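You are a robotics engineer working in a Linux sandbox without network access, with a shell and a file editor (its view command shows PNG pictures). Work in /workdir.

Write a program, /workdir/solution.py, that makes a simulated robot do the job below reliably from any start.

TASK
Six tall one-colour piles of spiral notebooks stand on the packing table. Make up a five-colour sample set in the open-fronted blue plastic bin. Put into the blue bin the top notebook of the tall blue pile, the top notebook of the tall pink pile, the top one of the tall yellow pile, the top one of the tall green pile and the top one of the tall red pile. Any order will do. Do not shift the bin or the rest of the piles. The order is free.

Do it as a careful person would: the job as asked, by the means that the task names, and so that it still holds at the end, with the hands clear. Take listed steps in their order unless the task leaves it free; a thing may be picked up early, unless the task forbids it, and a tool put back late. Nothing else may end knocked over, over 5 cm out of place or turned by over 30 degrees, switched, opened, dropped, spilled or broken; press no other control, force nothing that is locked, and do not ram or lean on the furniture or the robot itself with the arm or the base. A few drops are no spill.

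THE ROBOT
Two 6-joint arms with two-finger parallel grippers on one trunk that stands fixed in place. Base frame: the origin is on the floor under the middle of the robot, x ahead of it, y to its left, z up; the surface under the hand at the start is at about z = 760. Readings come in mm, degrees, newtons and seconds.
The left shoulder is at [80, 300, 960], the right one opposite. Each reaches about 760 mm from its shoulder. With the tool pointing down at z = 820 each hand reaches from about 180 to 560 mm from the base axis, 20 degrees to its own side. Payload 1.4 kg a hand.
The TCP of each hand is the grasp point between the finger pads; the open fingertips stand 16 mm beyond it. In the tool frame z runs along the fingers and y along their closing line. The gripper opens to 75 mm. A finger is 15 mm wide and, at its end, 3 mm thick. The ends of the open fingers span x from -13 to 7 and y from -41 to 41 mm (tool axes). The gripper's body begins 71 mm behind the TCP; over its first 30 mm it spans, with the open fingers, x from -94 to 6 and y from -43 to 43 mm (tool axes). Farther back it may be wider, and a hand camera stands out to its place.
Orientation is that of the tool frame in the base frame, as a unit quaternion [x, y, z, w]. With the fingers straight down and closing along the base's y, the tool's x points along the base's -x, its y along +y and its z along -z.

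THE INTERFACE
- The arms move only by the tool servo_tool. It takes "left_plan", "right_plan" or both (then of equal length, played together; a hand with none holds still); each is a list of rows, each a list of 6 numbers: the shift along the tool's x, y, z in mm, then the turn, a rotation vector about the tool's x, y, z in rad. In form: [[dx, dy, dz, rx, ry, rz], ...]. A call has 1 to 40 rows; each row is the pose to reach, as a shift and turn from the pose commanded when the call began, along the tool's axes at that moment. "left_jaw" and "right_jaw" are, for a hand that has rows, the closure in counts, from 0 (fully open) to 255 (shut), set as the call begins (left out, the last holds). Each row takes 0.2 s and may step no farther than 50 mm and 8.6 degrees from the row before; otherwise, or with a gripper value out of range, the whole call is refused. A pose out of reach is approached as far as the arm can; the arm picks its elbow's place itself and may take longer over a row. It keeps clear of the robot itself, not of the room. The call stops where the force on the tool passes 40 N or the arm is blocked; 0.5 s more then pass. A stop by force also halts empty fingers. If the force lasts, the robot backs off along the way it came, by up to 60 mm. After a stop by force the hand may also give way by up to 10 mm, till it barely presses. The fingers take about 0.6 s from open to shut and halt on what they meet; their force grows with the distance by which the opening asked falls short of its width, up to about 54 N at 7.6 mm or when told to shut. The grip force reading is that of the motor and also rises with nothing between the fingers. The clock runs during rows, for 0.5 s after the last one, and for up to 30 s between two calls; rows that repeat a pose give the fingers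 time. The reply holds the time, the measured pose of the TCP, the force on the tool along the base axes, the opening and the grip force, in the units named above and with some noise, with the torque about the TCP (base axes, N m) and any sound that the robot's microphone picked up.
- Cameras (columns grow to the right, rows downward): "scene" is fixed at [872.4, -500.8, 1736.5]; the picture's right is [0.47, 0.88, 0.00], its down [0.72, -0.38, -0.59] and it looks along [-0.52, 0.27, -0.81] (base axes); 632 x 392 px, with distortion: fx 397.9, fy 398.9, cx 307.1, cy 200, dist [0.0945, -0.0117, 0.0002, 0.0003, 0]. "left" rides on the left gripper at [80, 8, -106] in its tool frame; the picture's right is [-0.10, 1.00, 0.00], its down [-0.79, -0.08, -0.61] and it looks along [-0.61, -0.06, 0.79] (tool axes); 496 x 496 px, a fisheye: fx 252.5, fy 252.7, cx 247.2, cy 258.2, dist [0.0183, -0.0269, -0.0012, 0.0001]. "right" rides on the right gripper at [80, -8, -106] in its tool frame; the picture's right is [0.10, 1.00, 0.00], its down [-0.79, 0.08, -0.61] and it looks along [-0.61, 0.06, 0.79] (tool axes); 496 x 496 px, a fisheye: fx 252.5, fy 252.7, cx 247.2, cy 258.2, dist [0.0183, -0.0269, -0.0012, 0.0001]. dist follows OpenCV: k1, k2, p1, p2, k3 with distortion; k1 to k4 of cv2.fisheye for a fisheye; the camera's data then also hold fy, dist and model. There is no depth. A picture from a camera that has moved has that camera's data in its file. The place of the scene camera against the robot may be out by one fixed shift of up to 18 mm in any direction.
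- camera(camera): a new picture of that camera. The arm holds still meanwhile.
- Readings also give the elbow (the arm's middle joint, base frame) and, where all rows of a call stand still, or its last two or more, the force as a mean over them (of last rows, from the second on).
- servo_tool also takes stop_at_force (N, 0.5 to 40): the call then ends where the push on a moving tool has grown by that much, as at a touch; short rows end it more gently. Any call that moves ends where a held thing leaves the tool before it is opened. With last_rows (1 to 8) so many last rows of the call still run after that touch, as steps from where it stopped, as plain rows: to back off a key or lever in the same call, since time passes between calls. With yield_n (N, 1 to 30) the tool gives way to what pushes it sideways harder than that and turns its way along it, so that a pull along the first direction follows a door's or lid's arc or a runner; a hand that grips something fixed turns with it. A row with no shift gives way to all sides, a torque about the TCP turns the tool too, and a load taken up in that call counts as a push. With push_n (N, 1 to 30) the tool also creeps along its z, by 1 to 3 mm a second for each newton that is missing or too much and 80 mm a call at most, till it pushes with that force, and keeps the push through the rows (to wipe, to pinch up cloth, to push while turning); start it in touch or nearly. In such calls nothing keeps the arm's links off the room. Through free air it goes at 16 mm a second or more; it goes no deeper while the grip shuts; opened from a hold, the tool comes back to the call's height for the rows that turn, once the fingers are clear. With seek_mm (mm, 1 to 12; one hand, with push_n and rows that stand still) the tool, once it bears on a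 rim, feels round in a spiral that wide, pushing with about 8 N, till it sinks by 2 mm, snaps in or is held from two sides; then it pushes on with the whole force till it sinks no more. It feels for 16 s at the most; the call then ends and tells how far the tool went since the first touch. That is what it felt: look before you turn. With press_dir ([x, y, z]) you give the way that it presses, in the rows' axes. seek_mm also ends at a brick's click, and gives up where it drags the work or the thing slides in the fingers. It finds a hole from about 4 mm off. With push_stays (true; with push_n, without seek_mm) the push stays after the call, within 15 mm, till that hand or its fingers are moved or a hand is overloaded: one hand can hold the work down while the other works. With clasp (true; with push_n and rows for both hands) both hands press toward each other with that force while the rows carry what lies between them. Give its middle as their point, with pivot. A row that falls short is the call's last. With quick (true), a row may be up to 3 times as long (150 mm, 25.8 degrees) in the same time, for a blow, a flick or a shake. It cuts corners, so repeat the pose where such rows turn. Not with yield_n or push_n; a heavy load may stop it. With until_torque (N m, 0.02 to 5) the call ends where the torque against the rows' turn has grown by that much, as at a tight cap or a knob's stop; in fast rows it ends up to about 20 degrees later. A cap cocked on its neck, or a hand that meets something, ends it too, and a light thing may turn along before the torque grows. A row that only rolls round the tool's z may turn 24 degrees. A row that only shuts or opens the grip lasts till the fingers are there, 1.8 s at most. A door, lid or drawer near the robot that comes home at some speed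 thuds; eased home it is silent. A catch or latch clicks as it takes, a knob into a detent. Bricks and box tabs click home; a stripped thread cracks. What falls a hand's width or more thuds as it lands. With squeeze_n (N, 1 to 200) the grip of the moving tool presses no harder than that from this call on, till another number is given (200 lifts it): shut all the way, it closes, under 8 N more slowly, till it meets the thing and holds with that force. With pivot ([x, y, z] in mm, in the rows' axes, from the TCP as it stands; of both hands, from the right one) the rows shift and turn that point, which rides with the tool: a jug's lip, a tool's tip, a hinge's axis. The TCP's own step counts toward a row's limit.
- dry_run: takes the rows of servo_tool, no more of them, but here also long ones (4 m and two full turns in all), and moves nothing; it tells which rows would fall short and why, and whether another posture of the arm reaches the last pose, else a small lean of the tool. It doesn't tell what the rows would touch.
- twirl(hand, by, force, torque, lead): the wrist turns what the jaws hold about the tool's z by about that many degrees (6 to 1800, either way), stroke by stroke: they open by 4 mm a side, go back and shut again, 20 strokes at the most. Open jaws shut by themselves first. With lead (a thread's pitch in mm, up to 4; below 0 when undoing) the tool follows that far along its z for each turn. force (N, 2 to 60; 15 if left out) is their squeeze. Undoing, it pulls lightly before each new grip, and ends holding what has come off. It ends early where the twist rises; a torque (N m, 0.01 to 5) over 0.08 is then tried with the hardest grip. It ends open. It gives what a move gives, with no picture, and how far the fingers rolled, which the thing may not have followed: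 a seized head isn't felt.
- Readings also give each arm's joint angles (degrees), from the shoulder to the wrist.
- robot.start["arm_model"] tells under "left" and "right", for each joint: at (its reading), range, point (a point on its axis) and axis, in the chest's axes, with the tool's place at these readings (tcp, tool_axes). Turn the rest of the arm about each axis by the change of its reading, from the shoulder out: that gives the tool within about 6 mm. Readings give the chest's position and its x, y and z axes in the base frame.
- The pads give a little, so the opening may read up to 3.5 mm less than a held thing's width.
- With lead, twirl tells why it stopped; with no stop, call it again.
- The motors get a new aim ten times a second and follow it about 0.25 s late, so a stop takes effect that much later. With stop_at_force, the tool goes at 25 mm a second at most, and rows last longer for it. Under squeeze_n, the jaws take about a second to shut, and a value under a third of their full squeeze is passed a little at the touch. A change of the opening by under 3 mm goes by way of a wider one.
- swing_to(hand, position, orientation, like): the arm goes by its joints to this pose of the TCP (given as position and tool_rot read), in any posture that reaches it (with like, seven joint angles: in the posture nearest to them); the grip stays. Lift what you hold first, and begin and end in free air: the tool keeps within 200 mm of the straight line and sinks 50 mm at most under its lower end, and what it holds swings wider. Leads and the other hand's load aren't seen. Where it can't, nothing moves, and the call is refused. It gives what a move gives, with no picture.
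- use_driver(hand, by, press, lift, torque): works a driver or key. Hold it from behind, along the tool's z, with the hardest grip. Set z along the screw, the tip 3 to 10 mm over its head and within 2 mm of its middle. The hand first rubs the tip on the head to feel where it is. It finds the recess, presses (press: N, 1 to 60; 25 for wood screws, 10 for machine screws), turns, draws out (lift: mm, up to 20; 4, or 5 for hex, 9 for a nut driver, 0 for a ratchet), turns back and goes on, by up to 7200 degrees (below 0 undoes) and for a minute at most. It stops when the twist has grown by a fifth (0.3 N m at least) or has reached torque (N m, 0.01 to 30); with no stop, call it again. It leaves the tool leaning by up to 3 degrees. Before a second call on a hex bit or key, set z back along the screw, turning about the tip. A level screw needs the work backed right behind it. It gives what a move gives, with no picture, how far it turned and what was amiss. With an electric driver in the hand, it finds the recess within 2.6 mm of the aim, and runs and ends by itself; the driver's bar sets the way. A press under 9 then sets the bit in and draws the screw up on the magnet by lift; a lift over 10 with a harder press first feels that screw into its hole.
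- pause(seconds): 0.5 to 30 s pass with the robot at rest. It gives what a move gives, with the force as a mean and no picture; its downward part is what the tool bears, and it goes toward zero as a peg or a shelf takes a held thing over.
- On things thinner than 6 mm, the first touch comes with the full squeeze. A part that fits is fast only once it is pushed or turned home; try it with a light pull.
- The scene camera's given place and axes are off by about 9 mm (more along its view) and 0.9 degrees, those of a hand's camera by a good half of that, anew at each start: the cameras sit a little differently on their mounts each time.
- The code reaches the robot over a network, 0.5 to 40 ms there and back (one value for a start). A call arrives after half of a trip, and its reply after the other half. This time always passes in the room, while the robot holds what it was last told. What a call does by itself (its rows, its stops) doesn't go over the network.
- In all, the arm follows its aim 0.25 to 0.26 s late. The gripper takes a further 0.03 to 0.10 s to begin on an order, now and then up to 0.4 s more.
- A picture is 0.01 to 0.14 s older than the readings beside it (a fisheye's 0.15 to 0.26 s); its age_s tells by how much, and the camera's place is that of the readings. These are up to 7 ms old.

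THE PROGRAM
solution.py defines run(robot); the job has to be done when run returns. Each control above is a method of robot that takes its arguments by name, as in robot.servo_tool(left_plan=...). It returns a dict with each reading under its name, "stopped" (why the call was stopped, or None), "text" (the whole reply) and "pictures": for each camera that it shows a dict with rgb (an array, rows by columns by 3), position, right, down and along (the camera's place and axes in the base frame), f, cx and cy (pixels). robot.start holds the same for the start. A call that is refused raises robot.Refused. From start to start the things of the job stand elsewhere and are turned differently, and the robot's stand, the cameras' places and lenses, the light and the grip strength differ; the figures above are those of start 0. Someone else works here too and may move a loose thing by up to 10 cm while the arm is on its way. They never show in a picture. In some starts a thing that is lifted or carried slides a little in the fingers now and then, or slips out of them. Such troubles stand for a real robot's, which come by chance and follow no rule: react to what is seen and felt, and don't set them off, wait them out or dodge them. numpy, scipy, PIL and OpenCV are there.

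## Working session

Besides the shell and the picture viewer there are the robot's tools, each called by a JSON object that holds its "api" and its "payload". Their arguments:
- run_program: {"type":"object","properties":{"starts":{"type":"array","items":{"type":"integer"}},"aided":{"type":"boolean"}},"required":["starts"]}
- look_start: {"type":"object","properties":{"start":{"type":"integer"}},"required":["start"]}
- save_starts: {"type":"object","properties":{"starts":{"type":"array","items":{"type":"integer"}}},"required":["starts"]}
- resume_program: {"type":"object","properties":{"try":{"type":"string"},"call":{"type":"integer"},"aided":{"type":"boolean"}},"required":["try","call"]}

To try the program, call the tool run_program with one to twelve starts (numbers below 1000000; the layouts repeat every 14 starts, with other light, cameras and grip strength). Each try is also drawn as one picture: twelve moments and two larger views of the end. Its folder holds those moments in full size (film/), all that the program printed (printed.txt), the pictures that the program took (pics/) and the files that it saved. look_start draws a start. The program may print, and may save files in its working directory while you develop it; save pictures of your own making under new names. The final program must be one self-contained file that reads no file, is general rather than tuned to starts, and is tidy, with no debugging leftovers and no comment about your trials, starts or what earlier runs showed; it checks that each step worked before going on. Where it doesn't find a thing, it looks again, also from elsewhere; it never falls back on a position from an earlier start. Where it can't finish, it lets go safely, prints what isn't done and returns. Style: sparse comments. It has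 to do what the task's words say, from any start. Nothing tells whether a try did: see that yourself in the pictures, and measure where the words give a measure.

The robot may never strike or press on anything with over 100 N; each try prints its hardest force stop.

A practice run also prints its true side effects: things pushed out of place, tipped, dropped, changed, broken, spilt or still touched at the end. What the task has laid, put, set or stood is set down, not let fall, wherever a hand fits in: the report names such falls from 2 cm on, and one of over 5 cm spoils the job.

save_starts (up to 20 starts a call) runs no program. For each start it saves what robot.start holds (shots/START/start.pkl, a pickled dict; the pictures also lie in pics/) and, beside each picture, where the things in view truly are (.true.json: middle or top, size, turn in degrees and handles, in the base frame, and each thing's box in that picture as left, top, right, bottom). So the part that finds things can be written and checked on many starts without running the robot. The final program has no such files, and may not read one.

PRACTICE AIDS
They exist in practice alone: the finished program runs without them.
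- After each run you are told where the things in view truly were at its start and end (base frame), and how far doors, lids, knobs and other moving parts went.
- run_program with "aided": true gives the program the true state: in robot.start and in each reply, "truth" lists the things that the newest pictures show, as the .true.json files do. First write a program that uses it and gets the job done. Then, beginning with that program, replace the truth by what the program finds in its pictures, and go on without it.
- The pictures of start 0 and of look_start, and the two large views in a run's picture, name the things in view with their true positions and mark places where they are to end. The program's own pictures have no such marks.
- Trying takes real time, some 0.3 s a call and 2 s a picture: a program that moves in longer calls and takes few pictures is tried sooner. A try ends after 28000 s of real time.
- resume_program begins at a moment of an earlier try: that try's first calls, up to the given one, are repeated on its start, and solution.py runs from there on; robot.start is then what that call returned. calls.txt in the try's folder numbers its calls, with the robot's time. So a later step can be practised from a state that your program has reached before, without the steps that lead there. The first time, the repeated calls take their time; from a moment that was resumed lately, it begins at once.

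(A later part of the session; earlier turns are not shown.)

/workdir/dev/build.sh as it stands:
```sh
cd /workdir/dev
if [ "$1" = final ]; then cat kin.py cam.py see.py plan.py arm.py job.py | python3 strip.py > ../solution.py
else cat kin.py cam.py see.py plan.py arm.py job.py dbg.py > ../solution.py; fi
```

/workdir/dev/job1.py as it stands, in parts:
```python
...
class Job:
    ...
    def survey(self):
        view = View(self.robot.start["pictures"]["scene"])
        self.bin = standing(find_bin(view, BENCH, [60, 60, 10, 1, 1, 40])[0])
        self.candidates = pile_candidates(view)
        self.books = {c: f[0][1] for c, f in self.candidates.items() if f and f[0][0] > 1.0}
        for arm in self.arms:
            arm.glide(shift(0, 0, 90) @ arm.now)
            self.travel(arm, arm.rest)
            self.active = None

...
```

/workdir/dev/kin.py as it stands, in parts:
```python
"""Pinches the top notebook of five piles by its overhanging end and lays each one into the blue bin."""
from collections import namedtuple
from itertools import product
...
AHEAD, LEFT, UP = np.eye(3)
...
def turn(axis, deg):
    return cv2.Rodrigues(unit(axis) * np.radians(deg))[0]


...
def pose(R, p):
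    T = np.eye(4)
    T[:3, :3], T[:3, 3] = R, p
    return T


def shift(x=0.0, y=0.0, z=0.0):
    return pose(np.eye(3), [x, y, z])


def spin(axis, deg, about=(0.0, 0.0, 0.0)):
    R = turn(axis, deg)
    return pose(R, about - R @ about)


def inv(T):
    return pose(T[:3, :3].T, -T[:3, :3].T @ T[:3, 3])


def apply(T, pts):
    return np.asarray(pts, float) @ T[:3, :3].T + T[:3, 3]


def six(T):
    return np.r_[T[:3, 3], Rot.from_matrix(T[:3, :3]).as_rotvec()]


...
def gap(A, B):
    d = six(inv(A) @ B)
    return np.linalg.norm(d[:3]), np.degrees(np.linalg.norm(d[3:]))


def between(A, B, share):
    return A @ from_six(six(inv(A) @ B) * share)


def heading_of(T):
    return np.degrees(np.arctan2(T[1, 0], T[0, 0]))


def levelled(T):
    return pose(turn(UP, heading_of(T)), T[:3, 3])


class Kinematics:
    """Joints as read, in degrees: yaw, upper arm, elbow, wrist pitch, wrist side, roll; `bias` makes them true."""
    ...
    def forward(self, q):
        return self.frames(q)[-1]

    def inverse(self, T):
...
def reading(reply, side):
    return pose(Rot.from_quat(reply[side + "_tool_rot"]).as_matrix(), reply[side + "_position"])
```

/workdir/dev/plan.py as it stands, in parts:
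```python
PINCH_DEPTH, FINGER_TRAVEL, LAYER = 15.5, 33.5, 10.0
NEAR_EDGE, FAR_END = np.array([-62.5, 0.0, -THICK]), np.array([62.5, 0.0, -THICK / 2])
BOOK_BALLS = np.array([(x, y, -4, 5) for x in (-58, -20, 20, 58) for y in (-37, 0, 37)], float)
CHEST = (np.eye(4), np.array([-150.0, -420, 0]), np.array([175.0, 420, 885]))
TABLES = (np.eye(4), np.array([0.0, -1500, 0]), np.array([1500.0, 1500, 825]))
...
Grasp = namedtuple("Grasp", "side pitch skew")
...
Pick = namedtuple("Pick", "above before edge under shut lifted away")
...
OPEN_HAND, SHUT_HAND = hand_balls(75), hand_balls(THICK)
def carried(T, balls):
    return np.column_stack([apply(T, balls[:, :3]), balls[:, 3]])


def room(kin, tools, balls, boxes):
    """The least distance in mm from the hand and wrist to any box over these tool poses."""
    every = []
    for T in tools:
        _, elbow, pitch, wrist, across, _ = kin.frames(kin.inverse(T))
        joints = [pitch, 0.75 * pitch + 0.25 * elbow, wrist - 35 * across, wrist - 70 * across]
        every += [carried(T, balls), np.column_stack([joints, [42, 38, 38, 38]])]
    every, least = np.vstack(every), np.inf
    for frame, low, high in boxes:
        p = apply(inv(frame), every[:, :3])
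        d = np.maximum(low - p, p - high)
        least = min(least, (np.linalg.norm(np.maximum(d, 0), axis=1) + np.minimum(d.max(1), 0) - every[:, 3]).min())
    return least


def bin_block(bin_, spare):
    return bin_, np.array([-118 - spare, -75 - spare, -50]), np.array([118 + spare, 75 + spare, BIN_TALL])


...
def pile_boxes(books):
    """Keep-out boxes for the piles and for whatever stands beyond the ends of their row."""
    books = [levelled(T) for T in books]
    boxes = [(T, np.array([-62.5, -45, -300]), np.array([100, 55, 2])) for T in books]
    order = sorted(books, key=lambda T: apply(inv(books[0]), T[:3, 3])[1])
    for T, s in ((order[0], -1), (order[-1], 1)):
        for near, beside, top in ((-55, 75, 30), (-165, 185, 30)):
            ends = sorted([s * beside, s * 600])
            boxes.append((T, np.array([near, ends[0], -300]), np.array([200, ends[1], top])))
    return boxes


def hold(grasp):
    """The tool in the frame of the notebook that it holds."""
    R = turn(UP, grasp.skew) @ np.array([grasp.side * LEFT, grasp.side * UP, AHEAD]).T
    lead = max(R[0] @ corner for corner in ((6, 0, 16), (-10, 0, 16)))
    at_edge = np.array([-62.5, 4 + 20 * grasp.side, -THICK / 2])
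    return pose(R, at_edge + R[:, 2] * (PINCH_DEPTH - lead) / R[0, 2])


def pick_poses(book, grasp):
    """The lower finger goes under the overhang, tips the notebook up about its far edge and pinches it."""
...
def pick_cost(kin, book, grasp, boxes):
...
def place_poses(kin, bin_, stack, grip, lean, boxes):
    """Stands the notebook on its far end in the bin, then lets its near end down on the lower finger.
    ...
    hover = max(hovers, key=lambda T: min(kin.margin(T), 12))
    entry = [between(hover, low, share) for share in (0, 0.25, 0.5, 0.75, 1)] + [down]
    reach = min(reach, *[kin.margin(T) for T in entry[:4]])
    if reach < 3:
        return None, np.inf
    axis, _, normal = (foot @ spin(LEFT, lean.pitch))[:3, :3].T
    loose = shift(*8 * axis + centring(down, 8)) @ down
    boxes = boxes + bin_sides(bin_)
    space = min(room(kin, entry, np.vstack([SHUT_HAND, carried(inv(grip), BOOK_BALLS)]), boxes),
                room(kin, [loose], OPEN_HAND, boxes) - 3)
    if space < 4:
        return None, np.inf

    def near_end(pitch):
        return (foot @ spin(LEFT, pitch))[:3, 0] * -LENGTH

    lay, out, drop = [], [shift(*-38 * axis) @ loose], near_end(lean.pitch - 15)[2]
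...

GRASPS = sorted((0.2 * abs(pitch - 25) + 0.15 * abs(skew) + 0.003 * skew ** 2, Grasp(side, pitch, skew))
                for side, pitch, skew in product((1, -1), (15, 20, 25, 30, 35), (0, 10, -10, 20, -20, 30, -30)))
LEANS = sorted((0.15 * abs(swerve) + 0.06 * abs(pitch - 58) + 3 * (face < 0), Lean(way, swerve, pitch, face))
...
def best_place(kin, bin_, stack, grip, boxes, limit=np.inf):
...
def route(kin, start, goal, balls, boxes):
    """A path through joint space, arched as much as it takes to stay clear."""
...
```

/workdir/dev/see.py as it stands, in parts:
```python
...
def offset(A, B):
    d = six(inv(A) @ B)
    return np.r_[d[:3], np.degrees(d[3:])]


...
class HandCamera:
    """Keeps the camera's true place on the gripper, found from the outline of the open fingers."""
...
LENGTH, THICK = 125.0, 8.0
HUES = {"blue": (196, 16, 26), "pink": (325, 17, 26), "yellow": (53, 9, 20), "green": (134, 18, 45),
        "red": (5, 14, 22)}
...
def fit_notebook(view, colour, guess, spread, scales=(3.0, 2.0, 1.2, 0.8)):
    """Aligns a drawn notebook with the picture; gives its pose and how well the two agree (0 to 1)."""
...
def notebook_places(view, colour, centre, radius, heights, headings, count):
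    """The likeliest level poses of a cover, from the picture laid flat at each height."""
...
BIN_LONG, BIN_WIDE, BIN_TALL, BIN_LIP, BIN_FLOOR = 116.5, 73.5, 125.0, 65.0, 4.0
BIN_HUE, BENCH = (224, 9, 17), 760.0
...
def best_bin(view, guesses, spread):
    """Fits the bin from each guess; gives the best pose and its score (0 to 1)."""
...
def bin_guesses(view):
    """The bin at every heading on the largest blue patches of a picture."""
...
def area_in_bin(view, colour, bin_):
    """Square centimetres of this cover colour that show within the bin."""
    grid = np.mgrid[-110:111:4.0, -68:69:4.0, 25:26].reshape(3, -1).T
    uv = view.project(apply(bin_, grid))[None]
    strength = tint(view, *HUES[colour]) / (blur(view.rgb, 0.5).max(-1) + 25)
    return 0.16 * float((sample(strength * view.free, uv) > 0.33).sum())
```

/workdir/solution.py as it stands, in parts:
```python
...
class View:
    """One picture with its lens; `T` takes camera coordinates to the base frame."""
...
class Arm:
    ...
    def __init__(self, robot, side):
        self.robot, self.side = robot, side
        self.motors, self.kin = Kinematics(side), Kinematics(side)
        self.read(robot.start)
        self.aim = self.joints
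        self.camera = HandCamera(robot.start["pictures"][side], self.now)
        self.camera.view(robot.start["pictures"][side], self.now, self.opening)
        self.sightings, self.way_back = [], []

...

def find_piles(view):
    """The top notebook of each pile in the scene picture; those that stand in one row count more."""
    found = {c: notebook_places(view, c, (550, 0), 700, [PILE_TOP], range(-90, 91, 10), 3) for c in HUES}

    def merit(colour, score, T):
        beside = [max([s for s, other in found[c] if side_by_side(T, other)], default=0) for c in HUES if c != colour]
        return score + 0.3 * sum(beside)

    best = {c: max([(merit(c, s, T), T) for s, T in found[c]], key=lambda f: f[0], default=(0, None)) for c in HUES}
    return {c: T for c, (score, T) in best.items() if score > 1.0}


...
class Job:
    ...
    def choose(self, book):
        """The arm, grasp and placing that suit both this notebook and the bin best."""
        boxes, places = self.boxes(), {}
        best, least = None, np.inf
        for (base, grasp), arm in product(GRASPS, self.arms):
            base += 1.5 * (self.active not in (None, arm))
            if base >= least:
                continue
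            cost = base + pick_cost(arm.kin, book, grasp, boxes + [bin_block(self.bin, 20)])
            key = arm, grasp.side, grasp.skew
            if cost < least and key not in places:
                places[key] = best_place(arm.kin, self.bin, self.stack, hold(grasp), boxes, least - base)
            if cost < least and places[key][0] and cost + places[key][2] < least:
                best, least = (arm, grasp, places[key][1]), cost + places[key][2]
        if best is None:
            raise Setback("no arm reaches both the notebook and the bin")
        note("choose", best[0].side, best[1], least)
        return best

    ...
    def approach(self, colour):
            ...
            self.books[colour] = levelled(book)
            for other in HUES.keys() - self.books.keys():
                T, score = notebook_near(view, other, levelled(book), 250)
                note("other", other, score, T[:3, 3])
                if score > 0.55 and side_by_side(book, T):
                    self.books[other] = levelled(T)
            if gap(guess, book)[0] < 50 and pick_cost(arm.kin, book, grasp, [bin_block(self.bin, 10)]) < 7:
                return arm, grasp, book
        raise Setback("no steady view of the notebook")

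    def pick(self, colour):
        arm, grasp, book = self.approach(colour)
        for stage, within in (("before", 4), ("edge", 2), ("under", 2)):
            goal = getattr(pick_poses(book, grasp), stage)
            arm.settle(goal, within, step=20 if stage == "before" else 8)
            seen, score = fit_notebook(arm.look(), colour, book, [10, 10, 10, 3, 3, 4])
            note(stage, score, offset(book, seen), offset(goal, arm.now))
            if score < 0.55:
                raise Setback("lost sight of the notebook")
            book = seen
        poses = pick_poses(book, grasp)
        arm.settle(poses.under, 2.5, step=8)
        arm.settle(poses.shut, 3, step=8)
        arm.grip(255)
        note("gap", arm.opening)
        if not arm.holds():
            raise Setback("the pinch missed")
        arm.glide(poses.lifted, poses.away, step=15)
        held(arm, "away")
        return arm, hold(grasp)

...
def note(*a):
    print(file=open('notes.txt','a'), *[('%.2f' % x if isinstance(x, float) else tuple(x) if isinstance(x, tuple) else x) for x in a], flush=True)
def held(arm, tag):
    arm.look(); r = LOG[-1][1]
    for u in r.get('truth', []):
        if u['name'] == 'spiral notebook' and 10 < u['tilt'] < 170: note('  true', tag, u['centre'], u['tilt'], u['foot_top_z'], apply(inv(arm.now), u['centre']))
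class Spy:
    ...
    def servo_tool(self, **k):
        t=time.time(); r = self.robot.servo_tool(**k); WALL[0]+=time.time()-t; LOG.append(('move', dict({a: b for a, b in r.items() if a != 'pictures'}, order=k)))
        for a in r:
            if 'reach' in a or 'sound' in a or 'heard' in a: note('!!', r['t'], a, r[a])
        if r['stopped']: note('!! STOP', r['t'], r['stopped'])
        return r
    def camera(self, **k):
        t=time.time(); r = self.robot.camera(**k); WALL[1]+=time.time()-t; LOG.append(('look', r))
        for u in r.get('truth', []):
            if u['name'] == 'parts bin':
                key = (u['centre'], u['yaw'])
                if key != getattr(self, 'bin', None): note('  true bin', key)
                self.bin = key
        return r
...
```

```bash
cd /workdir/dev; cp seeA.py see.py; cp arm.py arm2.py; cp job.py job2.py; cat > arm.py <<'E'


class Setback(Exception):
    """A step did not work out."""


class Arm:
    """Follows the commanded joints (`aim`) and the measured ones (`joints`); soft joints keep the two apart."""

    def __init__(self, robot, side):
        self.robot, self.side = robot, side
        self.motors, self.kin = Kinematics(side), Kinematics(side)
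        self.read(robot.start)
        self.aim, self.sag = self.joints, np.zeros(6)
        self.camera = HandCamera(robot.start["pictures"][side], self.now)
        self.camera.view(robot.start["pictures"][side], self.now, self.opening)
        self.sightings, self.way_out, self.load = [], [], None

    @property
    def now(self):
        return self.kin.forward(self.joints)

    @property
    def lag(self):
        return self.aim - self.joints

    @property
    def friction(self):
        """Degrees by which each joint trails its aim while it turns, on top of its sag."""
        reach = np.linalg.norm((self.now[:3, 3] - self.kin.foot)[:2])
        return np.array([0.17, 0.2 + 0.001 * reach, 0.3, 0.25, 0.15, 0.2])

    @property
    def rest(self):
        return self.kin.forward(np.array([30 if self.side == "left" else -30, -5, 95, 60, 0, 0]))

    def lookout(self, yaw):
        return self.kin.forward(np.array([yaw if self.side == "left" else -yaw, 0, 82, 82, 0, 0]))

    def read(self, reply):
        self.joints = self.motors.inverse(reading(reply, self.side))
        self.opening = reply[self.side + "_finger_gap"]

    def play(self, path, jaw=None):
        for first in range(0, len(path), 40):
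            part = np.clip(path[first:first + 40], Kinematics.LOW + 0.5, Kinematics.HIGH - 0.5)
            start, before, lag = inv(self.motors.forward(self.aim)), self.joints, self.lag
            last_step = part[-1] - np.vstack([self.aim, part])[-3:][0]
            rows = [six(start @ self.motors.forward(q)).tolist() for q in part]
            order = {self.side + "_plan": rows} | ({} if jaw is None else {self.side + "_jaw": jaw})
            try:
                reply = self.robot.servo_tool(**order)
            except self.robot.Refused as refusal:
                raise Setback(f"the {self.side} arm refused a move: {refusal}") from None
            self.read(reply)
            self.aim = self.joints + np.clip(lag, -2, 2) if reply["stopped"] else part[-1]
            turned = self.joints - before
            self.sag = np.where((np.abs(turned) > 0.3) & (turned * last_step > 0),
                                self.lag - self.friction * np.sign(turned),
                                np.clip(self.sag, self.lag - self.friction, self.lag + self.friction))
            if reply["stopped"]:
                raise Setback(f"the {self.side} arm stopped: {reply['stopped']}")

    def grip(self, jaw, rows=4):
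        self.play([self.aim] * rows, jaw)

    def holds(self):
        return 5 < self.opening < 12

    def glide(self, *goals, step=20.0, lag=None, jaw=None):
        """Straight lines through the goals, with the aim ahead of each joint by as much as it will trail."""
        lag = self.lag if lag is None else lag
        q, friction, path = self.aim - lag, self.friction, []
        for start, goal in zip((self.kin.forward(q),) + goals, goals):
            far, angle = gap(start, goal)
            rows = int(max(far / step, angle / 5)) + 1
            for row in range(1, rows + 1):
                change = self.kin.inverse(between(start, goal, row / rows)) - q
                lag = lag + (self.sag + friction * np.sign(change) - lag) * (1 - np.exp(-np.abs(change) / 0.2))
                q = q + change
                path.append(q + lag)
        self.play(path + path[-1:], jaw)

    def settle(self, goal, within, step=20.0, tries=4):
        for _ in range(tries):
            if max(gap(self.now, goal)) < within:
                return
            self.glide(goal, step=step)
        if gap(self.now, goal)[0] > within + 5:
            raise Setback(f"the {self.side} arm does not get where it should")

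    def travel(self, goal, boxes):
        self.withdraw()
        balls = OPEN_HAND if self.load is None else loaded_hand(self.load)
        for rise in (0, 30, 40):
            if rise:
                self.glide(shift(0, 0, rise) @ self.now)
            path = route(self.kin, self.joints, self.kin.inverse(goal), balls, boxes)
            if path is not None:
                return self.play(np.array(path + path[-1:]) + self.lag)
        raise Setback(f"the {self.side} arm has no clear way")

    def withdraw(self):
        """Leaves a tight spot by the way laid out for that, and opens a hand that holds nothing."""
        way, self.way_out = self.way_out, []
        if way:
            self.glide(*way, step=15)
        if self.load is None or not self.holds():
            self.load = None
            if self.opening < 70:
                self.grip(0)

    def look(self):
        picture = self.robot.camera(camera=self.side)["pictures"][self.side]
        self.joints = self.motors.inverse(View(picture).T @ inv(self.camera.given))
        return self.camera.view(picture, self.now, self.opening)

    def learn(self, seen, expected, spread):
        """Refits the joints' bias to things seen where they are roughly known; gives `seen` under the new bias."""
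        relative = inv(self.now) @ seen
        self.sightings.append((self.joints, relative, expected, spread))

        def misses(bias):
            each = [offset(known, self.motors.forward(q + bias) @ T) / s for q, T, known, s in self.sightings]
            return np.concatenate(each + [bias / 3])

        self.kin.bias = least_squares(misses, self.kin.bias, bounds=(-8, 8), loss="soft_l1").x
        return self.now @ relative
E
python3 - <<'E'
s=open('plan.py').read()
s=s.replace("""def room(kin,""","""def loaded_hand(grip):
    return np.vstack([SHUT_HAND, carried(inv(grip), BOOK_BALLS)])


def room(kin,""",1).replace("room(kin, entry, np.vstack([SHUT_HAND, carried(inv(grip), BOOK_BALLS)]), boxes)","room(kin, entry, loaded_hand(grip), boxes)")
s=s.replace("""    books = [levelled(T) for T in books]
""","""    books = [levelled(T) for T in books]
    if not books:
        return [(np.eye(4), np.array([0.0, -1500, 0]), np.array([1500.0, 1500, 940]))]
""")
s=s.replace("""GRASPS = sorted((0.2 * abs(pitch - 25) + 0.15 * abs(skew) + 0.003 * skew ** 2, Grasp(side, pitch, skew))
""","""GRASPS = sorted(((side < 0) + 0.2 * abs(pitch - 25) + 0.15 * abs(skew) + 0.003 * skew ** 2, Grasp(side, pitch, skew))
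""")
open('plan.py','w').write(s)
E
cat > job.py <<'E'


PILE_TOP = 912.0
TRIES = 3


def side_by_side(A, B):
    x, y, _ = apply(inv(A), B[:3, 3])
    return 70 < abs(y) < 560 and abs(x) < 25 + 0.12 * abs(y) and gap(levelled(A), levelled(B))[1] < 21


def find_piles(view):
    """The top notebook of each pile in a wide view; those that stand in one row count more."""
    found = {c: notebook_places(view, c, (550, 0), 700, [PILE_TOP], range(-90, 91, 10), 3) for c in HUES}

    def merit(colour, score, T):
        beside = [max([s for s, other in found[c] if side_by_side(T, other)], default=0) for c in HUES if c != colour]
        return score + 0.3 * sum(beside)

    best = {c: max([(merit(c, s, T), T) for s, T in found[c]], key=lambda f: f[0], default=(0, None)) for c in HUES}
    return {c: T for c, (score, T) in best.items() if score > 1.0}


def notebook_near(view, colour, guess, radius):
    x, y, z = guess[:3, 3]
    headings = heading_of(guess) + np.array([-10, 0, 10])
    places = notebook_places(view, colour, (x, y), radius, z + np.array([-28, -14, 0, 14, 28]), headings, 3)
    fits = [fit_notebook(view, colour, T, [30, 30, 30, 5, 5, 10]) for _, T in places]
    fits = [(T, score - 0.02 * max(0, gap(T, levelled(T))[1] - 7)) for T, score in fits]
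    return max(fits, key=lambda fit: fit[1], default=(guess, 0.0))


def standing(bin_):
    return pose(turn(UP, heading_of(bin_)), [bin_[0, 3], bin_[1, 3], BENCH])


def bin_near(view, guess, radius):
    steps = np.arange(-radius, radius + 1, 45)
    T, score = best_bin(view, [guess @ shift(x, y) for x in steps for y in steps], [30, 30, 12, 3, 3, 10])
    if radius and T is not None:
        again = [standing(T) @ spin(UP, deg) for deg in (-12, 0, 12)]
        T, score = best_bin(view, again + [T], [30, 30, 12, 3, 3, 10])
    return T, score


def bin_anywhere(view):
    return best_bin(view, bin_guesses(view), [60, 60, 15, 3, 3, 40] if view.fisheye else [60, 60, 10, 1, 1, 40])


@contextmanager
def reported(what):
    try:
        yield
    except Setback as setback:
        print(f"{what}: {setback}")
        note("SETBACK", what, setback)


class Job:
    def __init__(self, robot):
        self.robot = robot
        self.arms = [Arm(robot, "left"), Arm(robot, "right")]
        self.active = None
        self.bin, self.hover, self.stack = None, None, []
        self.books, self.from_afar, self.tried = {}, set(), []
        self.waiting, self.done = list(HUES), []
        self.lifted_from = {}

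    def scene(self):
        return View(self.robot.camera(camera="scene")["pictures"]["scene"])

    def boxes(self):
        return pile_boxes(self.books.values()) + [CHEST]

    def travel(self, arm, goal):
        if self.active is not arm:
            self.park()
        self.active = arm
        arm.travel(goal, self.boxes() + [TABLES] + ([] if self.bin is None else [bin_block(self.bin, 20)]))

    def park(self):
        if self.active:
            self.travel(self.active, self.active.rest)
        self.active = None

    def views(self):
        """Pictures from one place after another, for things that have to be searched for."""
        self.park()
        yield self.scene()
        for arm, yaw in product(self.arms, (15, -20, -55)):
            if arm.load is None:
                self.travel(arm, arm.lookout(yaw))
                yield arm.look()

    def survey(self):
        for arm in self.arms:
            self.active = arm
            arm.way_out = [shift(0, 0, 90) @ arm.now]
            self.park()
        view = self.scene()
        self.books = find_piles(view)
        self.from_afar = set(self.books)
        T, score = bin_anywhere(view)
        note("survey", score, list(self.books))
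        if score > 0.55:
            self.bin = standing(T)

    def find_bin(self):
        for view in self.views():
            T, score = bin_anywhere(view)
            note("find_bin", score)
            if score > 0.55:
                self.bin = standing(T)
                return
        raise Setback("the bin is nowhere to be seen")

    def find_pile(self, colour):
        for view in self.views():
            found = find_piles(view)
            note("find_pile", list(found))
            if colour in found and (colour not in self.books or gap(found[colour], self.books[colour])[0] > 40):
                self.books = found | self.books | {colour: found[colour]}
                return
        raise Setback("its pile is nowhere to be seen")

    def see_bin(self, arm, guess, radius):
        view = arm.look()
        T, score = bin_near(view, guess, radius)
        note("bin", score, offset(guess, T) if T is not None else None)
        if score < 0.5:
            T, score = bin_anywhere(view)
            note("anywhere", score)
        if score < 0.5:
            self.find_bin()
            raise Setback("the bin was not where it had seemed to be")
        far, angle = gap(T, guess)
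        same = angle < 12 and far < (40 if arm.sightings else 80)
        T = arm.learn(T, self.bin if same else standing(T), np.array([20, 20, 4, 2, 2, 4]))
        view.T = arm.now @ arm.camera.mount
        self.bin = standing(T)
        note("   bias", arm.kin.bias, offset(self.bin, T))
        return T, view

    def choose(self, colour):
        """The arm, grasp and placing that suit both this notebook and the bin best."""
        boxes, places = self.boxes(), {}
        best, least = None, np.inf
        for (base, grasp), arm in product(GRASPS, self.arms):
            base += 1.5 * (self.active not in (None, arm))
            base += 2 * sum((c == colour and a is arm) * (1 + (g == grasp)) for c, a, g in self.tried)
            if base >= least:
                continue
            cost = base + pick_cost(arm.kin, self.books[colour], grasp, boxes + [bin_block(self.bin, 20)])
            key = arm, grasp.side, grasp.skew
            if cost < least and key not in places:
                places[key] = best_place(arm.kin, self.bin, self.stack, hold(grasp), boxes, least - base)
            if cost < least and places[key][0] and cost + places[key][2] < least:
                best, least = (arm, grasp, places[key][1]), cost + places[key][2]
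        if best is None:
            raise Setback("no arm reaches both the notebook and the bin")
        note("choose", best[0].side, best[1], least)
        return best

    def approach(self, colour):
        """Brings a hand above the notebook and finds it there."""
        if self.bin is None:
            self.find_bin()
        if colour not in self.books:
            self.find_pile(colour)
        for _ in range(5):
            guess = self.books[colour]
            arm, grasp, placing = self.choose(colour)
            self.hover = placing.hover
            if not arm.sightings:
                self.travel(arm, shift(0, 0, 20) @ self.hover)
                self.see_bin(arm, self.bin, 90)
                continue
            self.travel(arm, pick_poses(guess, grasp).above)
            view = arm.look()
            book, score = notebook_near(view, colour, guess, 60)
            if score < 0.6:
                book, score = notebook_near(view, colour, guess, 160)
            note("above", colour, arm.side, grasp, score, offset(guess, book))
            if score < 0.55:
                self.tried.append((colour, arm, grasp))
                self.find_pile(colour)
                continue
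            if gap(guess, book)[0] < 70:
                book = arm.learn(book, guess, np.array([20, 20, 12, 3, 3, 5]))
                view.T = arm.now @ arm.camera.mount
            note("   bias", arm.kin.bias, offset(guess, book), book[:3, 3])
            self.update_piles(view, colour, book)
            if gap(guess, book)[0] < 50 and pick_cost(arm.kin, book, grasp, [bin_block(self.bin, 10)]) < 7:
                return arm, grasp, book
        raise Setback("no steady view of the notebook")

    def update_piles(self, view, colour, book):
        error = shift(*(book - self.books[colour])[:2, 3])
        if colour in self.from_afar and np.linalg.norm(error[:3, 3]) < 60:
            for other in self.from_afar:
                self.books[other] = error @ self.books[other]
        self.from_afar.discard(colour)
        self.books[colour] = levelled(book)
        for other in HUES.keys() - self.books.keys():
            T, score = notebook_near(view, other, levelled(book), 250)
            note("other", other, score, T[:3, 3])
            if score > 0.55 and side_by_side(book, T):
                self.books[other] = levelled(T)

    def sight(self, arm, colour, book):
        view = arm.look()
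        seen, score = fit_notebook(view, colour, book, [10, 10, 10, 3, 3, 4])
        if score < 0.7:
            note("WEAK", score, offset(book, seen))
            seen, score = max((seen, score), notebook_near(view, colour, book, 45), key=lambda fit: fit[1])
        note("sight", score, offset(book, seen))
        if score < 0.62:
            raise Setback("lost sight of the notebook")
        return seen

    def pinch(self, colour):
        """Creeps up on the notebook, looking again at each stop, and shuts the fingers on its near end."""
        arm, grasp, book = self.approach(colour)
        self.tried.append((colour, arm, grasp))
        for stage, within, steady in (("before", 4, 14), ("edge", 2, 7)):
            for _ in range(3):
                poses = pick_poses(book, grasp)
                arm.way_out = [shift(*-8 * book[:3, 0]) @ poses.before, poses.above]
                arm.settle(getattr(poses, stage), within, step=5 * within)
                book, before = self.sight(arm, colour, book), book
                note(stage, offset(getattr(poses, stage), arm.now))
                if gap(book, before)[0] < steady:
                    break
            else:
                raise Setback("the notebook shows in a new place each time")
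        if colour in self.lifted_from and book[2, 3] < self.lifted_from[colour] - 5:
            self.waiting.remove(colour)
            raise Setback("the notebook is no longer on its pile")
        poses = pick_poses(book, grasp)
        arm.settle(poses.under, 2.5, step=8)
        pushed = apply(inv(book) @ self.sight(arm, colour, book), NEAR_EDGE) - NEAR_EDGE
        note("under", pushed, offset(poses.under, arm.now))
        if pushed[0] > 10 or abs(pushed[2]) > 6:
            raise Setback("the finger did not get under the notebook")
        arm.way_out.insert(0, poses.under)
        arm.settle(poses.shut, 3, step=8)
        arm.grip(255)
        note("gap", arm.opening)
        if arm.opening > THICK and not arm.holds():
            arm.grip(0)
            raise Setback("the fingers met more than one notebook")
        arm.way_out = [poses.lifted, poses.away]
        if not arm.holds():
            raise Setback("the fingers missed the notebook")
        arm.load, self.lifted_from[colour] = hold(grasp), book[2, 3]
        return arm, Pick(*map(arm.kin.inverse, poses))

    def put_back(self, arm, joints):
        poses = Pick(*map(arm.kin.forward, joints))
        self.travel(arm, poses.away)
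        arm.settle(poses.lifted, 4)
        arm.settle(poses.shut, 3, step=8)
        arm.grip(0)
        arm.load, arm.way_out = None, [poses.under, poses.before, poses.above]

    def placing(self, arm, bin_):
        lean, poses, cost = best_place(arm.kin, bin_, self.stack, arm.load, self.boxes())
        if poses is None:
            raise Setback("this hand does not get into the bin")
        note(lean, cost, len(poses.lay))
        return lean, poses

    def place(self, arm):
        """Stands the notebook in the bin, loosens the grip and lets the notebook down on the lower finger."""
        self.travel(arm, self.placing(arm, self.bin)[1].hover)
        bin_, _ = self.see_bin(arm, self.bin, 90)
        lean, poses = self.placing(arm, bin_)
        if gap(arm.now, poses.hover)[0] > 45:
            self.travel(arm, poses.hover)
            bin_, _ = self.see_bin(arm, bin_, 0)
            poses = place_poses(arm.kin, bin_, self.stack, arm.load, lean, self.boxes())[0] or poses
        arm.settle(poses.hover, 6)
        self.hover, arm.way_out = poses.hover, [poses.hover]
        arm.settle(poses.low, 5)
        close, _ = self.see_bin(arm, bin_, 0)
        if gap(close, bin_)[0] > 25:
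            raise Setback("the bin has moved")
        poses = place_poses(arm.kin, close, self.stack, arm.load, lean, self.boxes())[0] or poses
        arm.way_out.insert(0, poses.low)
        arm.settle(shift(0, 0, 16) @ poses.down, 3, step=10)
        arm.glide(shift(0, 0, 6) @ poses.down, step=4)
        if not arm.holds():
            raise Setback("the notebook has left the fingers")
        lag, sag = arm.lag, arm.sag
        with reported("setting down"):
            arm.glide(poses.deepest, step=3)
        note("deepest", (arm.now - poses.down)[:3, 3], poses.lying[2, 3] + 750)
        held(arm, "down")
        arm.sag = sag
        arm.glide(poses.loose, step=4, lag=lag, jaw=200)
        arm.load, arm.way_out = None, poses.out
        self.stack.append(shift(15 * lean.way) @ poses.lying)
        arm.grip(0, 3)
        if poses.lay:
            arm.glide(*poses.lay, step=8)
            note("laid", offset(poses.lay[-1], arm.now))

    def lies_in_bin(self, arm, colour):
        for rise in (0, 40, 80):
            with reported("looking into the bin"):
                if gap(arm.now, shift(0, 0, rise) @ self.hover)[0] > 25:
                    self.travel(arm, shift(0, 0, rise) @ self.hover)
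                bin_, view = self.see_bin(arm, self.bin, 45)
                note("area", area_in_bin(view, colour, bin_))
                if area_in_bin(view, colour, bin_) > 25:
                    return True
        return False

    def transfer(self, colour):
        arm, way_in = self.pinch(colour)
        placed = len(self.stack)
        for _ in range(TRIES):
            with reported(colour):
                arm.withdraw()
                held(arm, "away")
                if arm.load is not None:
                    self.place(arm)
            if not arm.holds():
                break
        else:
            return self.put_back(arm, way_in)
        if len(self.stack) > placed:
            self.waiting.remove(colour)
        arm.withdraw()
        if not self.lies_in_bin(arm, colour):
            raise Setback("the notebook does not show in the bin")
        self.done.append(colour)
        if colour in self.waiting:
            self.waiting.remove(colour)
            self.stack.append(shift(0, 0, BIN_FLOOR + LAYER * (len(self.stack) + 1)))

    def work(self):
        tries = dict.fromkeys(HUES, 0)
        while any(tries[colour] < TRIES for colour in self.waiting):
            colour = min(self.waiting, key=lambda c: (tries[c], c not in self.books))
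            tries[colour] += 1
            with reported(colour):
                self.transfer(colour)


def run(robot):
    job = Job(robot)
    with reported("surveying"):
        job.survey()
    job.work()
    with reported("parking"):
        job.park()
    missing = [colour for colour in HUES if colour not in job.done]
    print("Not seen in the bin: " + ", ".join(missing) if missing else "All five notebooks lie in the bin.")
E
sed -i 's/^from collections import namedtuple/from collections import namedtuple\nfrom contextlib import contextmanager/' kin.py; sh build.sh; cd ..; python3 -c "import solution"; python3 -m pyflakes solution.py 2>&1 | head; cat dev/t11.py
```

```text
python3.13: No module named pyflakes
exec(open('kin.py').read()+open('cam.py').read()+open('see.py').read()+open('plan.py').read()+open('util.py').read())
import time
K={s:Kinematics(s) for s in ('left','right')}
def choose(book,bin_,stack,boxes):
    best=None,np.inf; memo={}
    for base,g in GRASPS:
        for s,k in K.items():
            if base>=best[1]: return best
            c=base+pick_cost(k,book,g,boxes+[bin_block(bin_,20)])
            if c>=best[1]: continue
            key=(s,g.side,g.skew)
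            if key not in memo: memo[key]=best_place(k,bin_,stack,hold(g),boxes,best[1]-base)
            lean,P,pc=memo[key]
            if P and c+pc<best[1]: best=(s,g,lean,P,c-base),c+pc
    return best
if __name__=='__main__':
  for i in LAY:
    B,b=truth(i); stack=[]; boxes=pile_boxes(B.values())+[CHEST]
    for c in ['blue','pink','yellow','green','red']:
        t=time.time(); p,cost=choose(B[c],b,stack,boxes)
        if p is None: print(i,c,'NONE',time.time()-t); continue
        s,g,lean,P,pc=p; stack.append(shift(12*lean.way)@P.lying); k=K[s]
        r=route(k,k.inverse(pick_poses(B[c],g).away),k.inverse(P.hover),np.vstack([SHUT_HAND,carried(inv(hold(g)),BOOK_BALLS)]),boxes+[bin_block(b,20)])
        print(i if c=='blue' else '|',s[0],*g,'/',*lean,'c%.0f L%d'%(cost,len(P.lay)),'' if r else 'NOROUTE','%.0fs'%(time.time()-t),end='\n' if c=='red' else ' ')
```

{"api": "run_program", "payload": {"starts": [101,103,104,105,106,107,108,110,111,112,113,114], "aided": true}}

```text
start 101: the program ran to its end; ended at 248 s after 151 calls; force stops 0; side effects: none; picture: runs/013_start101/film.png
truly, at the start (base frame, mm): spiral notebook middle [715.0, -75.0, 906.0], turned 90.0 degrees; parts bin middle [399.0, 61.0, 822.0], turned -113.0 degrees; spiral notebook middle [720.0, 28.0, 906.0], turned 90.0 degrees; spiral notebook middle [715.0, 142.0, 896.0], turned 90.0 degrees; spiral notebook middle [719.0, 372.0, 924.0], turned 90.0 degrees; spiral notebook middle [714.0, 262.0, 916.0], turned 90.0 degrees; far ear of the mailer box flap middle [572.0, -299.0, 826.0], turned to 0.0 degrees (shut 95.0, open 0.0); mailer box flap middle [681.0, -295.0, 826.0], turned to 0.1 degrees (shut 100.0, open 0.0); wrapped exercise book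 pack middle [696.0, -382.0, 854.0], turned -68.0 degrees; exercise book middle [688.0, -407.0, 832.0], turned -70.0 degrees; notebook cover middle [714.0, 267.0, 919.0], turned to -0.0 degrees (shut 0.0, open 185.0); notebook cover middle [719.0, 376.0, 928.0], turned to -0.0 degrees (shut 0.0, open 185.0); spiral notebook middle [732.0, 278.0, 896.0], turned -90.0 degrees; notebook cover middle [732.0, 273.0, 900.0], turned to -0.0 degrees (shut 0.0, open 185.0); stiff spiral notebook middle [733.0, 277.0, 878.0], turned -88.0 degrees; mailer box lid middle [696.0, -451.0, 826.0], turned to -0.0 degrees (shut 0.0, open 170.0)
truly, at the end (base frame, mm): spiral notebook middle [440.0, 43.0, 769.0], turned 75.0 degrees; parts bin middle [399.0, 61.0, 822.0], turned -113.0 degrees; spiral notebook middle [431.0, 72.0, 778.0], turned 63.0 degrees; spiral notebook middle [449.0, 57.0, 790.0], turned 67.0 degrees; spiral notebook middle [446.0, 56.0, 810.0], turned 67.0 degrees; far ear of the mailer box flap middle [572.0, -299.0, 826.0], turned to 0.0 degrees (shut 95.0, open 0.0); wrapped exercise book pack middle [696.0, -382.0, 854.0], turned -68.0 degrees; exercise book middle [688.0, -407.0, 832.0], turned -70.0 degrees; mailer box lid middle [696.0, -451.0, 826.0], turned to -0.0 degrees (shut 0.0, open 170.0); binding coil middle [689.0, 658.0, 886.0], turned -176.0 degrees; notebook cover middle [744.0, 373.0, 918.0], turned to -0.0 degrees (shut 0.0, open 185.0); spiral notebook middle [744.0, 385.0, 905.0], turned -94.0 degrees; mailer box flap middle [681.0, -295.0, 826.0], turned to 0.1 degrees (shut 100.0, open 0.0); spiral notebook middle [743.0, 368.0, 913.0], turned 86.0 degrees; stiff spiral notebook middle [743.0, 369.0, 896.0], turned 88.0 degrees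; stiff spiral notebook middle [746.0, 385.0, 888.0], turned -94.0 degrees
truly, parts that move: far ear of the mailer box flap turns from 95 (shut) to 0 (open) degrees: 0 at the start, 0 to 0 on the way, 0 at the end; mailer box flap turns from 100 (shut) to 0 (open) degrees: 0.1 at the start, 0.1 to 0.1 on the way, 0.1 at the end; notebook cover turns from 0 (shut) to 185 (open) degrees: -0 at the start, -0 to -0 on the way, -0 at the end; notebook cover turns from 0 (shut) to 185 (open) degrees: -0 at the start, -0 to -0 on the way, -0 at the end; notebook cover turns from 0 (shut) to 185 (open) degrees: -0 at the start, -0 to -0 on the way, -0 at the end; mailer box lid turns from 0 (shut) to 170 (open) degrees: -0 at the start, -0 to -0 on the way, -0 at the end; notebook cover turns from 0 (shut) to 185 (open) degrees: -0 at the start, -0 to -0 on the way, -0 at the end; notebook cover turns from 0 (shut) to 185 (open) degrees: -0 at the start, -0 to -0 on the way, -0 at the end
All five notebooks lie in the bin.

start 103: the program ran to its end; ended at 240 s after 145 calls; force stops 0; side effects: none; picture: runs/013_start103/film.png
truly, at the start (base frame, mm): spiral notebook middle [765.0, -25.0, 906.0], turned 90.0 degrees; parts bin middle [434.0, 160.0, 822.0], turned -89.0 degrees; spiral notebook middle [770.0, 78.0, 906.0], turned 90.0 degrees; spiral notebook middle [765.0, 192.0, 896.0], turned 90.0 degrees; spiral notebook middle [769.0, 422.0, 924.0], turned 90.0 degrees; spiral notebook middle [764.0, 312.0, 916.0], turned 90.0 degrees; far ear of the mailer box flap middle [622.0, -249.0, 826.0], turned to 0.0 degrees (shut 95.0, open 0.0); mailer box flap middle [731.0, -245.0, 826.0], turned to 0.1 degrees (shut 100.0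, open 0.0); exercise book middle [738.0, -357.0, 832.0], turned -70.0 degrees; wrapped exercise book pack middle [746.0, -332.0, 854.0], turned -68.0 degrees; notebook cover middle [764.0, 317.0, 919.0], turned to -0.0 degrees (shut 0.0, open 185.0); mailer box lid middle [746.0, -401.0, 826.0], turned to -0.0 degrees (shut 0.0, open 170.0); mailer box middle [746.0, -398.0, 792.0], turned 95.0 degrees; notebook cover middle [765.0, 196.0, 900.0], turned to -0.0 degrees (shut 0.0, open 185.0); notebook cover middle [782.0, 323.0, 900.0], turned to -0.0 degrees (shut 0.0, open 185.0); spiral notebook middle [782.0, 328.0, 896.0], turned -90.0 degrees
truly, at the end (base frame, mm): spiral notebook middle [480.0, 152.0, 769.0], turned 92.0 degrees; parts bin middle [434.0, 160.0, 822.0], turned -89.0 degrees; spiral notebook middle [479.0, 168.0, 789.0], turned 88.0 degrees; spiral notebook middle [474.0, 185.0, 808.0], turned 86.0 degrees; spiral notebook middle [479.0, 185.0, 797.0], turned 88.0 degrees; notebook cover middle [474.0, 190.0, 811.0], turned to -0.0 degrees (shut 0.0, open 185.0); notebook cover middle [480.0, 173.0, 792.0], turned to -0.0 degrees (shut 0.0, open 185.0); far ear of the mailer box flap middle [622.0, -249.0, 826.0], turned to 0.0 degrees (shut 95.0, open 0.0); notebook cover middle [480.0, 157.0, 773.0], turned to -0.0 degrees (shut 0.0, open 185.0)
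truly, parts that move: far ear of the mailer box flap turns from 95 (shut) to 0 (open) degrees: 0 at the start, 0 to 0 on the way, 0 at the end; mailer box flap turns from 100 (shut) to 0 (open) degrees: 0.1 at the start, 0.1 to 0.1 on the way, 0.1 at the end; notebook cover turns from 0 (shut) to 185 (open) degrees: -0 at the start, -0 to -0 on the way, -0 at the end; mailer box lid turns from 0 (shut) to 170 (open) degrees: -0 at the start, -0 to -0 on the way, -0 at the end; notebook cover turns from 0 (shut) to 185 (open) degrees: -0 at the start, -0 to -0 on the way, -0 at the end; notebook cover turns from 0 (shut) to 185 (open) degrees: -0 at the start, -0 to -0 on the way, -0 at the end; notebook cover turns from 0 (shut) to 185 (open) degrees: -0 at the start, -0 to -0 on the way, -0 at the end; notebook cover turns from 0 (shut) to 185 (open) degrees: -0 at the start, -0 to -0 on the way, -0 at the end
All five notebooks lie in the bin.

start 104: the program ran to its end; ended at 315 s after 192 calls; force stops 0; side effects: none; picture: runs/013_start104/film.png
truly, at the start (base frame, mm): spiral notebook middle [715.0, -75.0, 906.0], turned 90.0 degrees; parts bin middle [418.0, 184.0, 822.0], turned -33.0 degrees; spiral notebook middle [720.0, 28.0, 906.0], turned 90.0 degrees; spiral notebook middle [715.0, 142.0, 896.0], turned 90.0 degrees; spiral notebook middle [719.0, 372.0, 924.0], turned 90.0 degrees; spiral notebook middle [714.0, 262.0, 916.0], turned 90.0 degrees; far ear of the mailer box flap middle [572.0, -299.0, 826.0], turned to 0.0 degrees (shut 95.0, open 0.0); mailer box flap middle [681.0, -295.0, 826.0], turned to 0.1 degrees (shut 100.0, open 0.0); wrapped exercise book pack middle [696.0, -382.0, 854.0], turned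 -68.0 degrees; exercise book middle [688.0, -407.0, 832.0], turned -70.0 degrees; notebook cover middle [714.0, 267.0, 919.0], turned to -0.0 degrees (shut 0.0, open 185.0); notebook cover middle [719.0, 376.0, 928.0], turned to -0.0 degrees (shut 0.0, open 185.0); spiral notebook middle [732.0, 278.0, 896.0], turned -90.0 degrees; notebook cover middle [732.0, 273.0, 900.0], turned to -0.0 degrees (shut 0.0, open 185.0); stiff spiral notebook middle [733.0, 277.0, 878.0], turned -88.0 degrees; stiff spiral notebook middle [735.0, 261.0, 887.0], turned 91.0 degrees
truly, at the end (base frame, mm): spiral notebook middle [428.0, 231.0, 769.0], turned 142.0 degrees; parts bin middle [418.0, 184.0, 822.0], turned -33.0 degrees; spiral notebook middle [426.0, 231.0, 780.0], turned 139.0 degrees; spiral notebook middle [435.0, 228.0, 791.0], turned 142.0 degrees; spiral notebook middle [437.0, 220.0, 812.0], turned 134.0 degrees; spiral notebook middle [424.0, 235.0, 799.0], turned 143.0 degrees; notebook cover middle [420.0, 238.0, 802.0], turned to -0.0 degrees (shut 0.0, open 185.0); notebook cover middle [433.0, 224.0, 815.0], turned to -0.0 degrees (shut 0.0, open 185.0); notebook cover middle [431.0, 231.0, 794.0], turned to -0.0 degrees (shut 0.0, open 185.0); notebook cover middle [422.0, 234.0, 784.0], turned to -0.0 degrees (shut 0.0, open 185.0); notebook cover middle [424.0, 234.0, 773.0], turned to -0.0 degrees (shut 0.0, open 185.0); far ear of the mailer box flap middle [572.0, -299.0, 826.0], turned to 0.0 degrees (shut 95.0, open 0.0); wrapped exercise book pack middle [696.0, -382.0, 854.0], turned -68.0 degrees; exercise book middle [688.0, -407.0, 832.0], turned -70.0 degrees; mailer box lid middle [696.0, -451.0, 826.0], turned to -0.0 degrees (shut 0.0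, open 170.0); binding coil middle [689.0, 658.0, 886.0], turned -176.0 degrees
truly, parts that move: far ear of the mailer box flap turns from 95 (shut) to 0 (open) degrees: 0 at the start, 0 to 0 on the way, 0 at the end; mailer box flap turns from 100 (shut) to 0 (open) degrees: 0.1 at the start, 0.1 to 0.1 on the way, 0.1 at the end; notebook cover turns from 0 (shut) to 185 (open) degrees: -0 at the start, -0 to -0 on the way, -0 at the end; notebook cover turns from 0 (shut) to 185 (open) degrees: -0 at the start, -0 to -0 on the way, -0 at the end; notebook cover turns from 0 (shut) to 185 (open) degrees: -0 at the start, -0 to -0 on the way, -0 at the end; mailer box lid turns from 0 (shut) to 170 (open) degrees: -0 at the start, -0 to -0 on the way, -0 at the end; notebook cover turns from 0 (shut) to 185 (open) degrees: -0 at the start, -0 to -0 on the way, -0 at the end; notebook cover turns from 0 (shut) to 185 (open) degrees: -0 at the start, -0 to -0 on the way, -0 at the end
red: the left arm stopped: stopped in row 8 (left hand): the held thing left the tool; the commanded pose is now the measured one
red: the notebook does not show in the bin
red: the left arm stopped: stopped in row 8 (left hand): the held thing left the tool; the commanded pose is now the measured one
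red: the notebook does not show in the bin
All five notebooks lie in the bin.

start 105: the program ran to its end; ended at 232 s after 145 calls; force stops 0; side effects: none; picture: runs/013_start105/film.png
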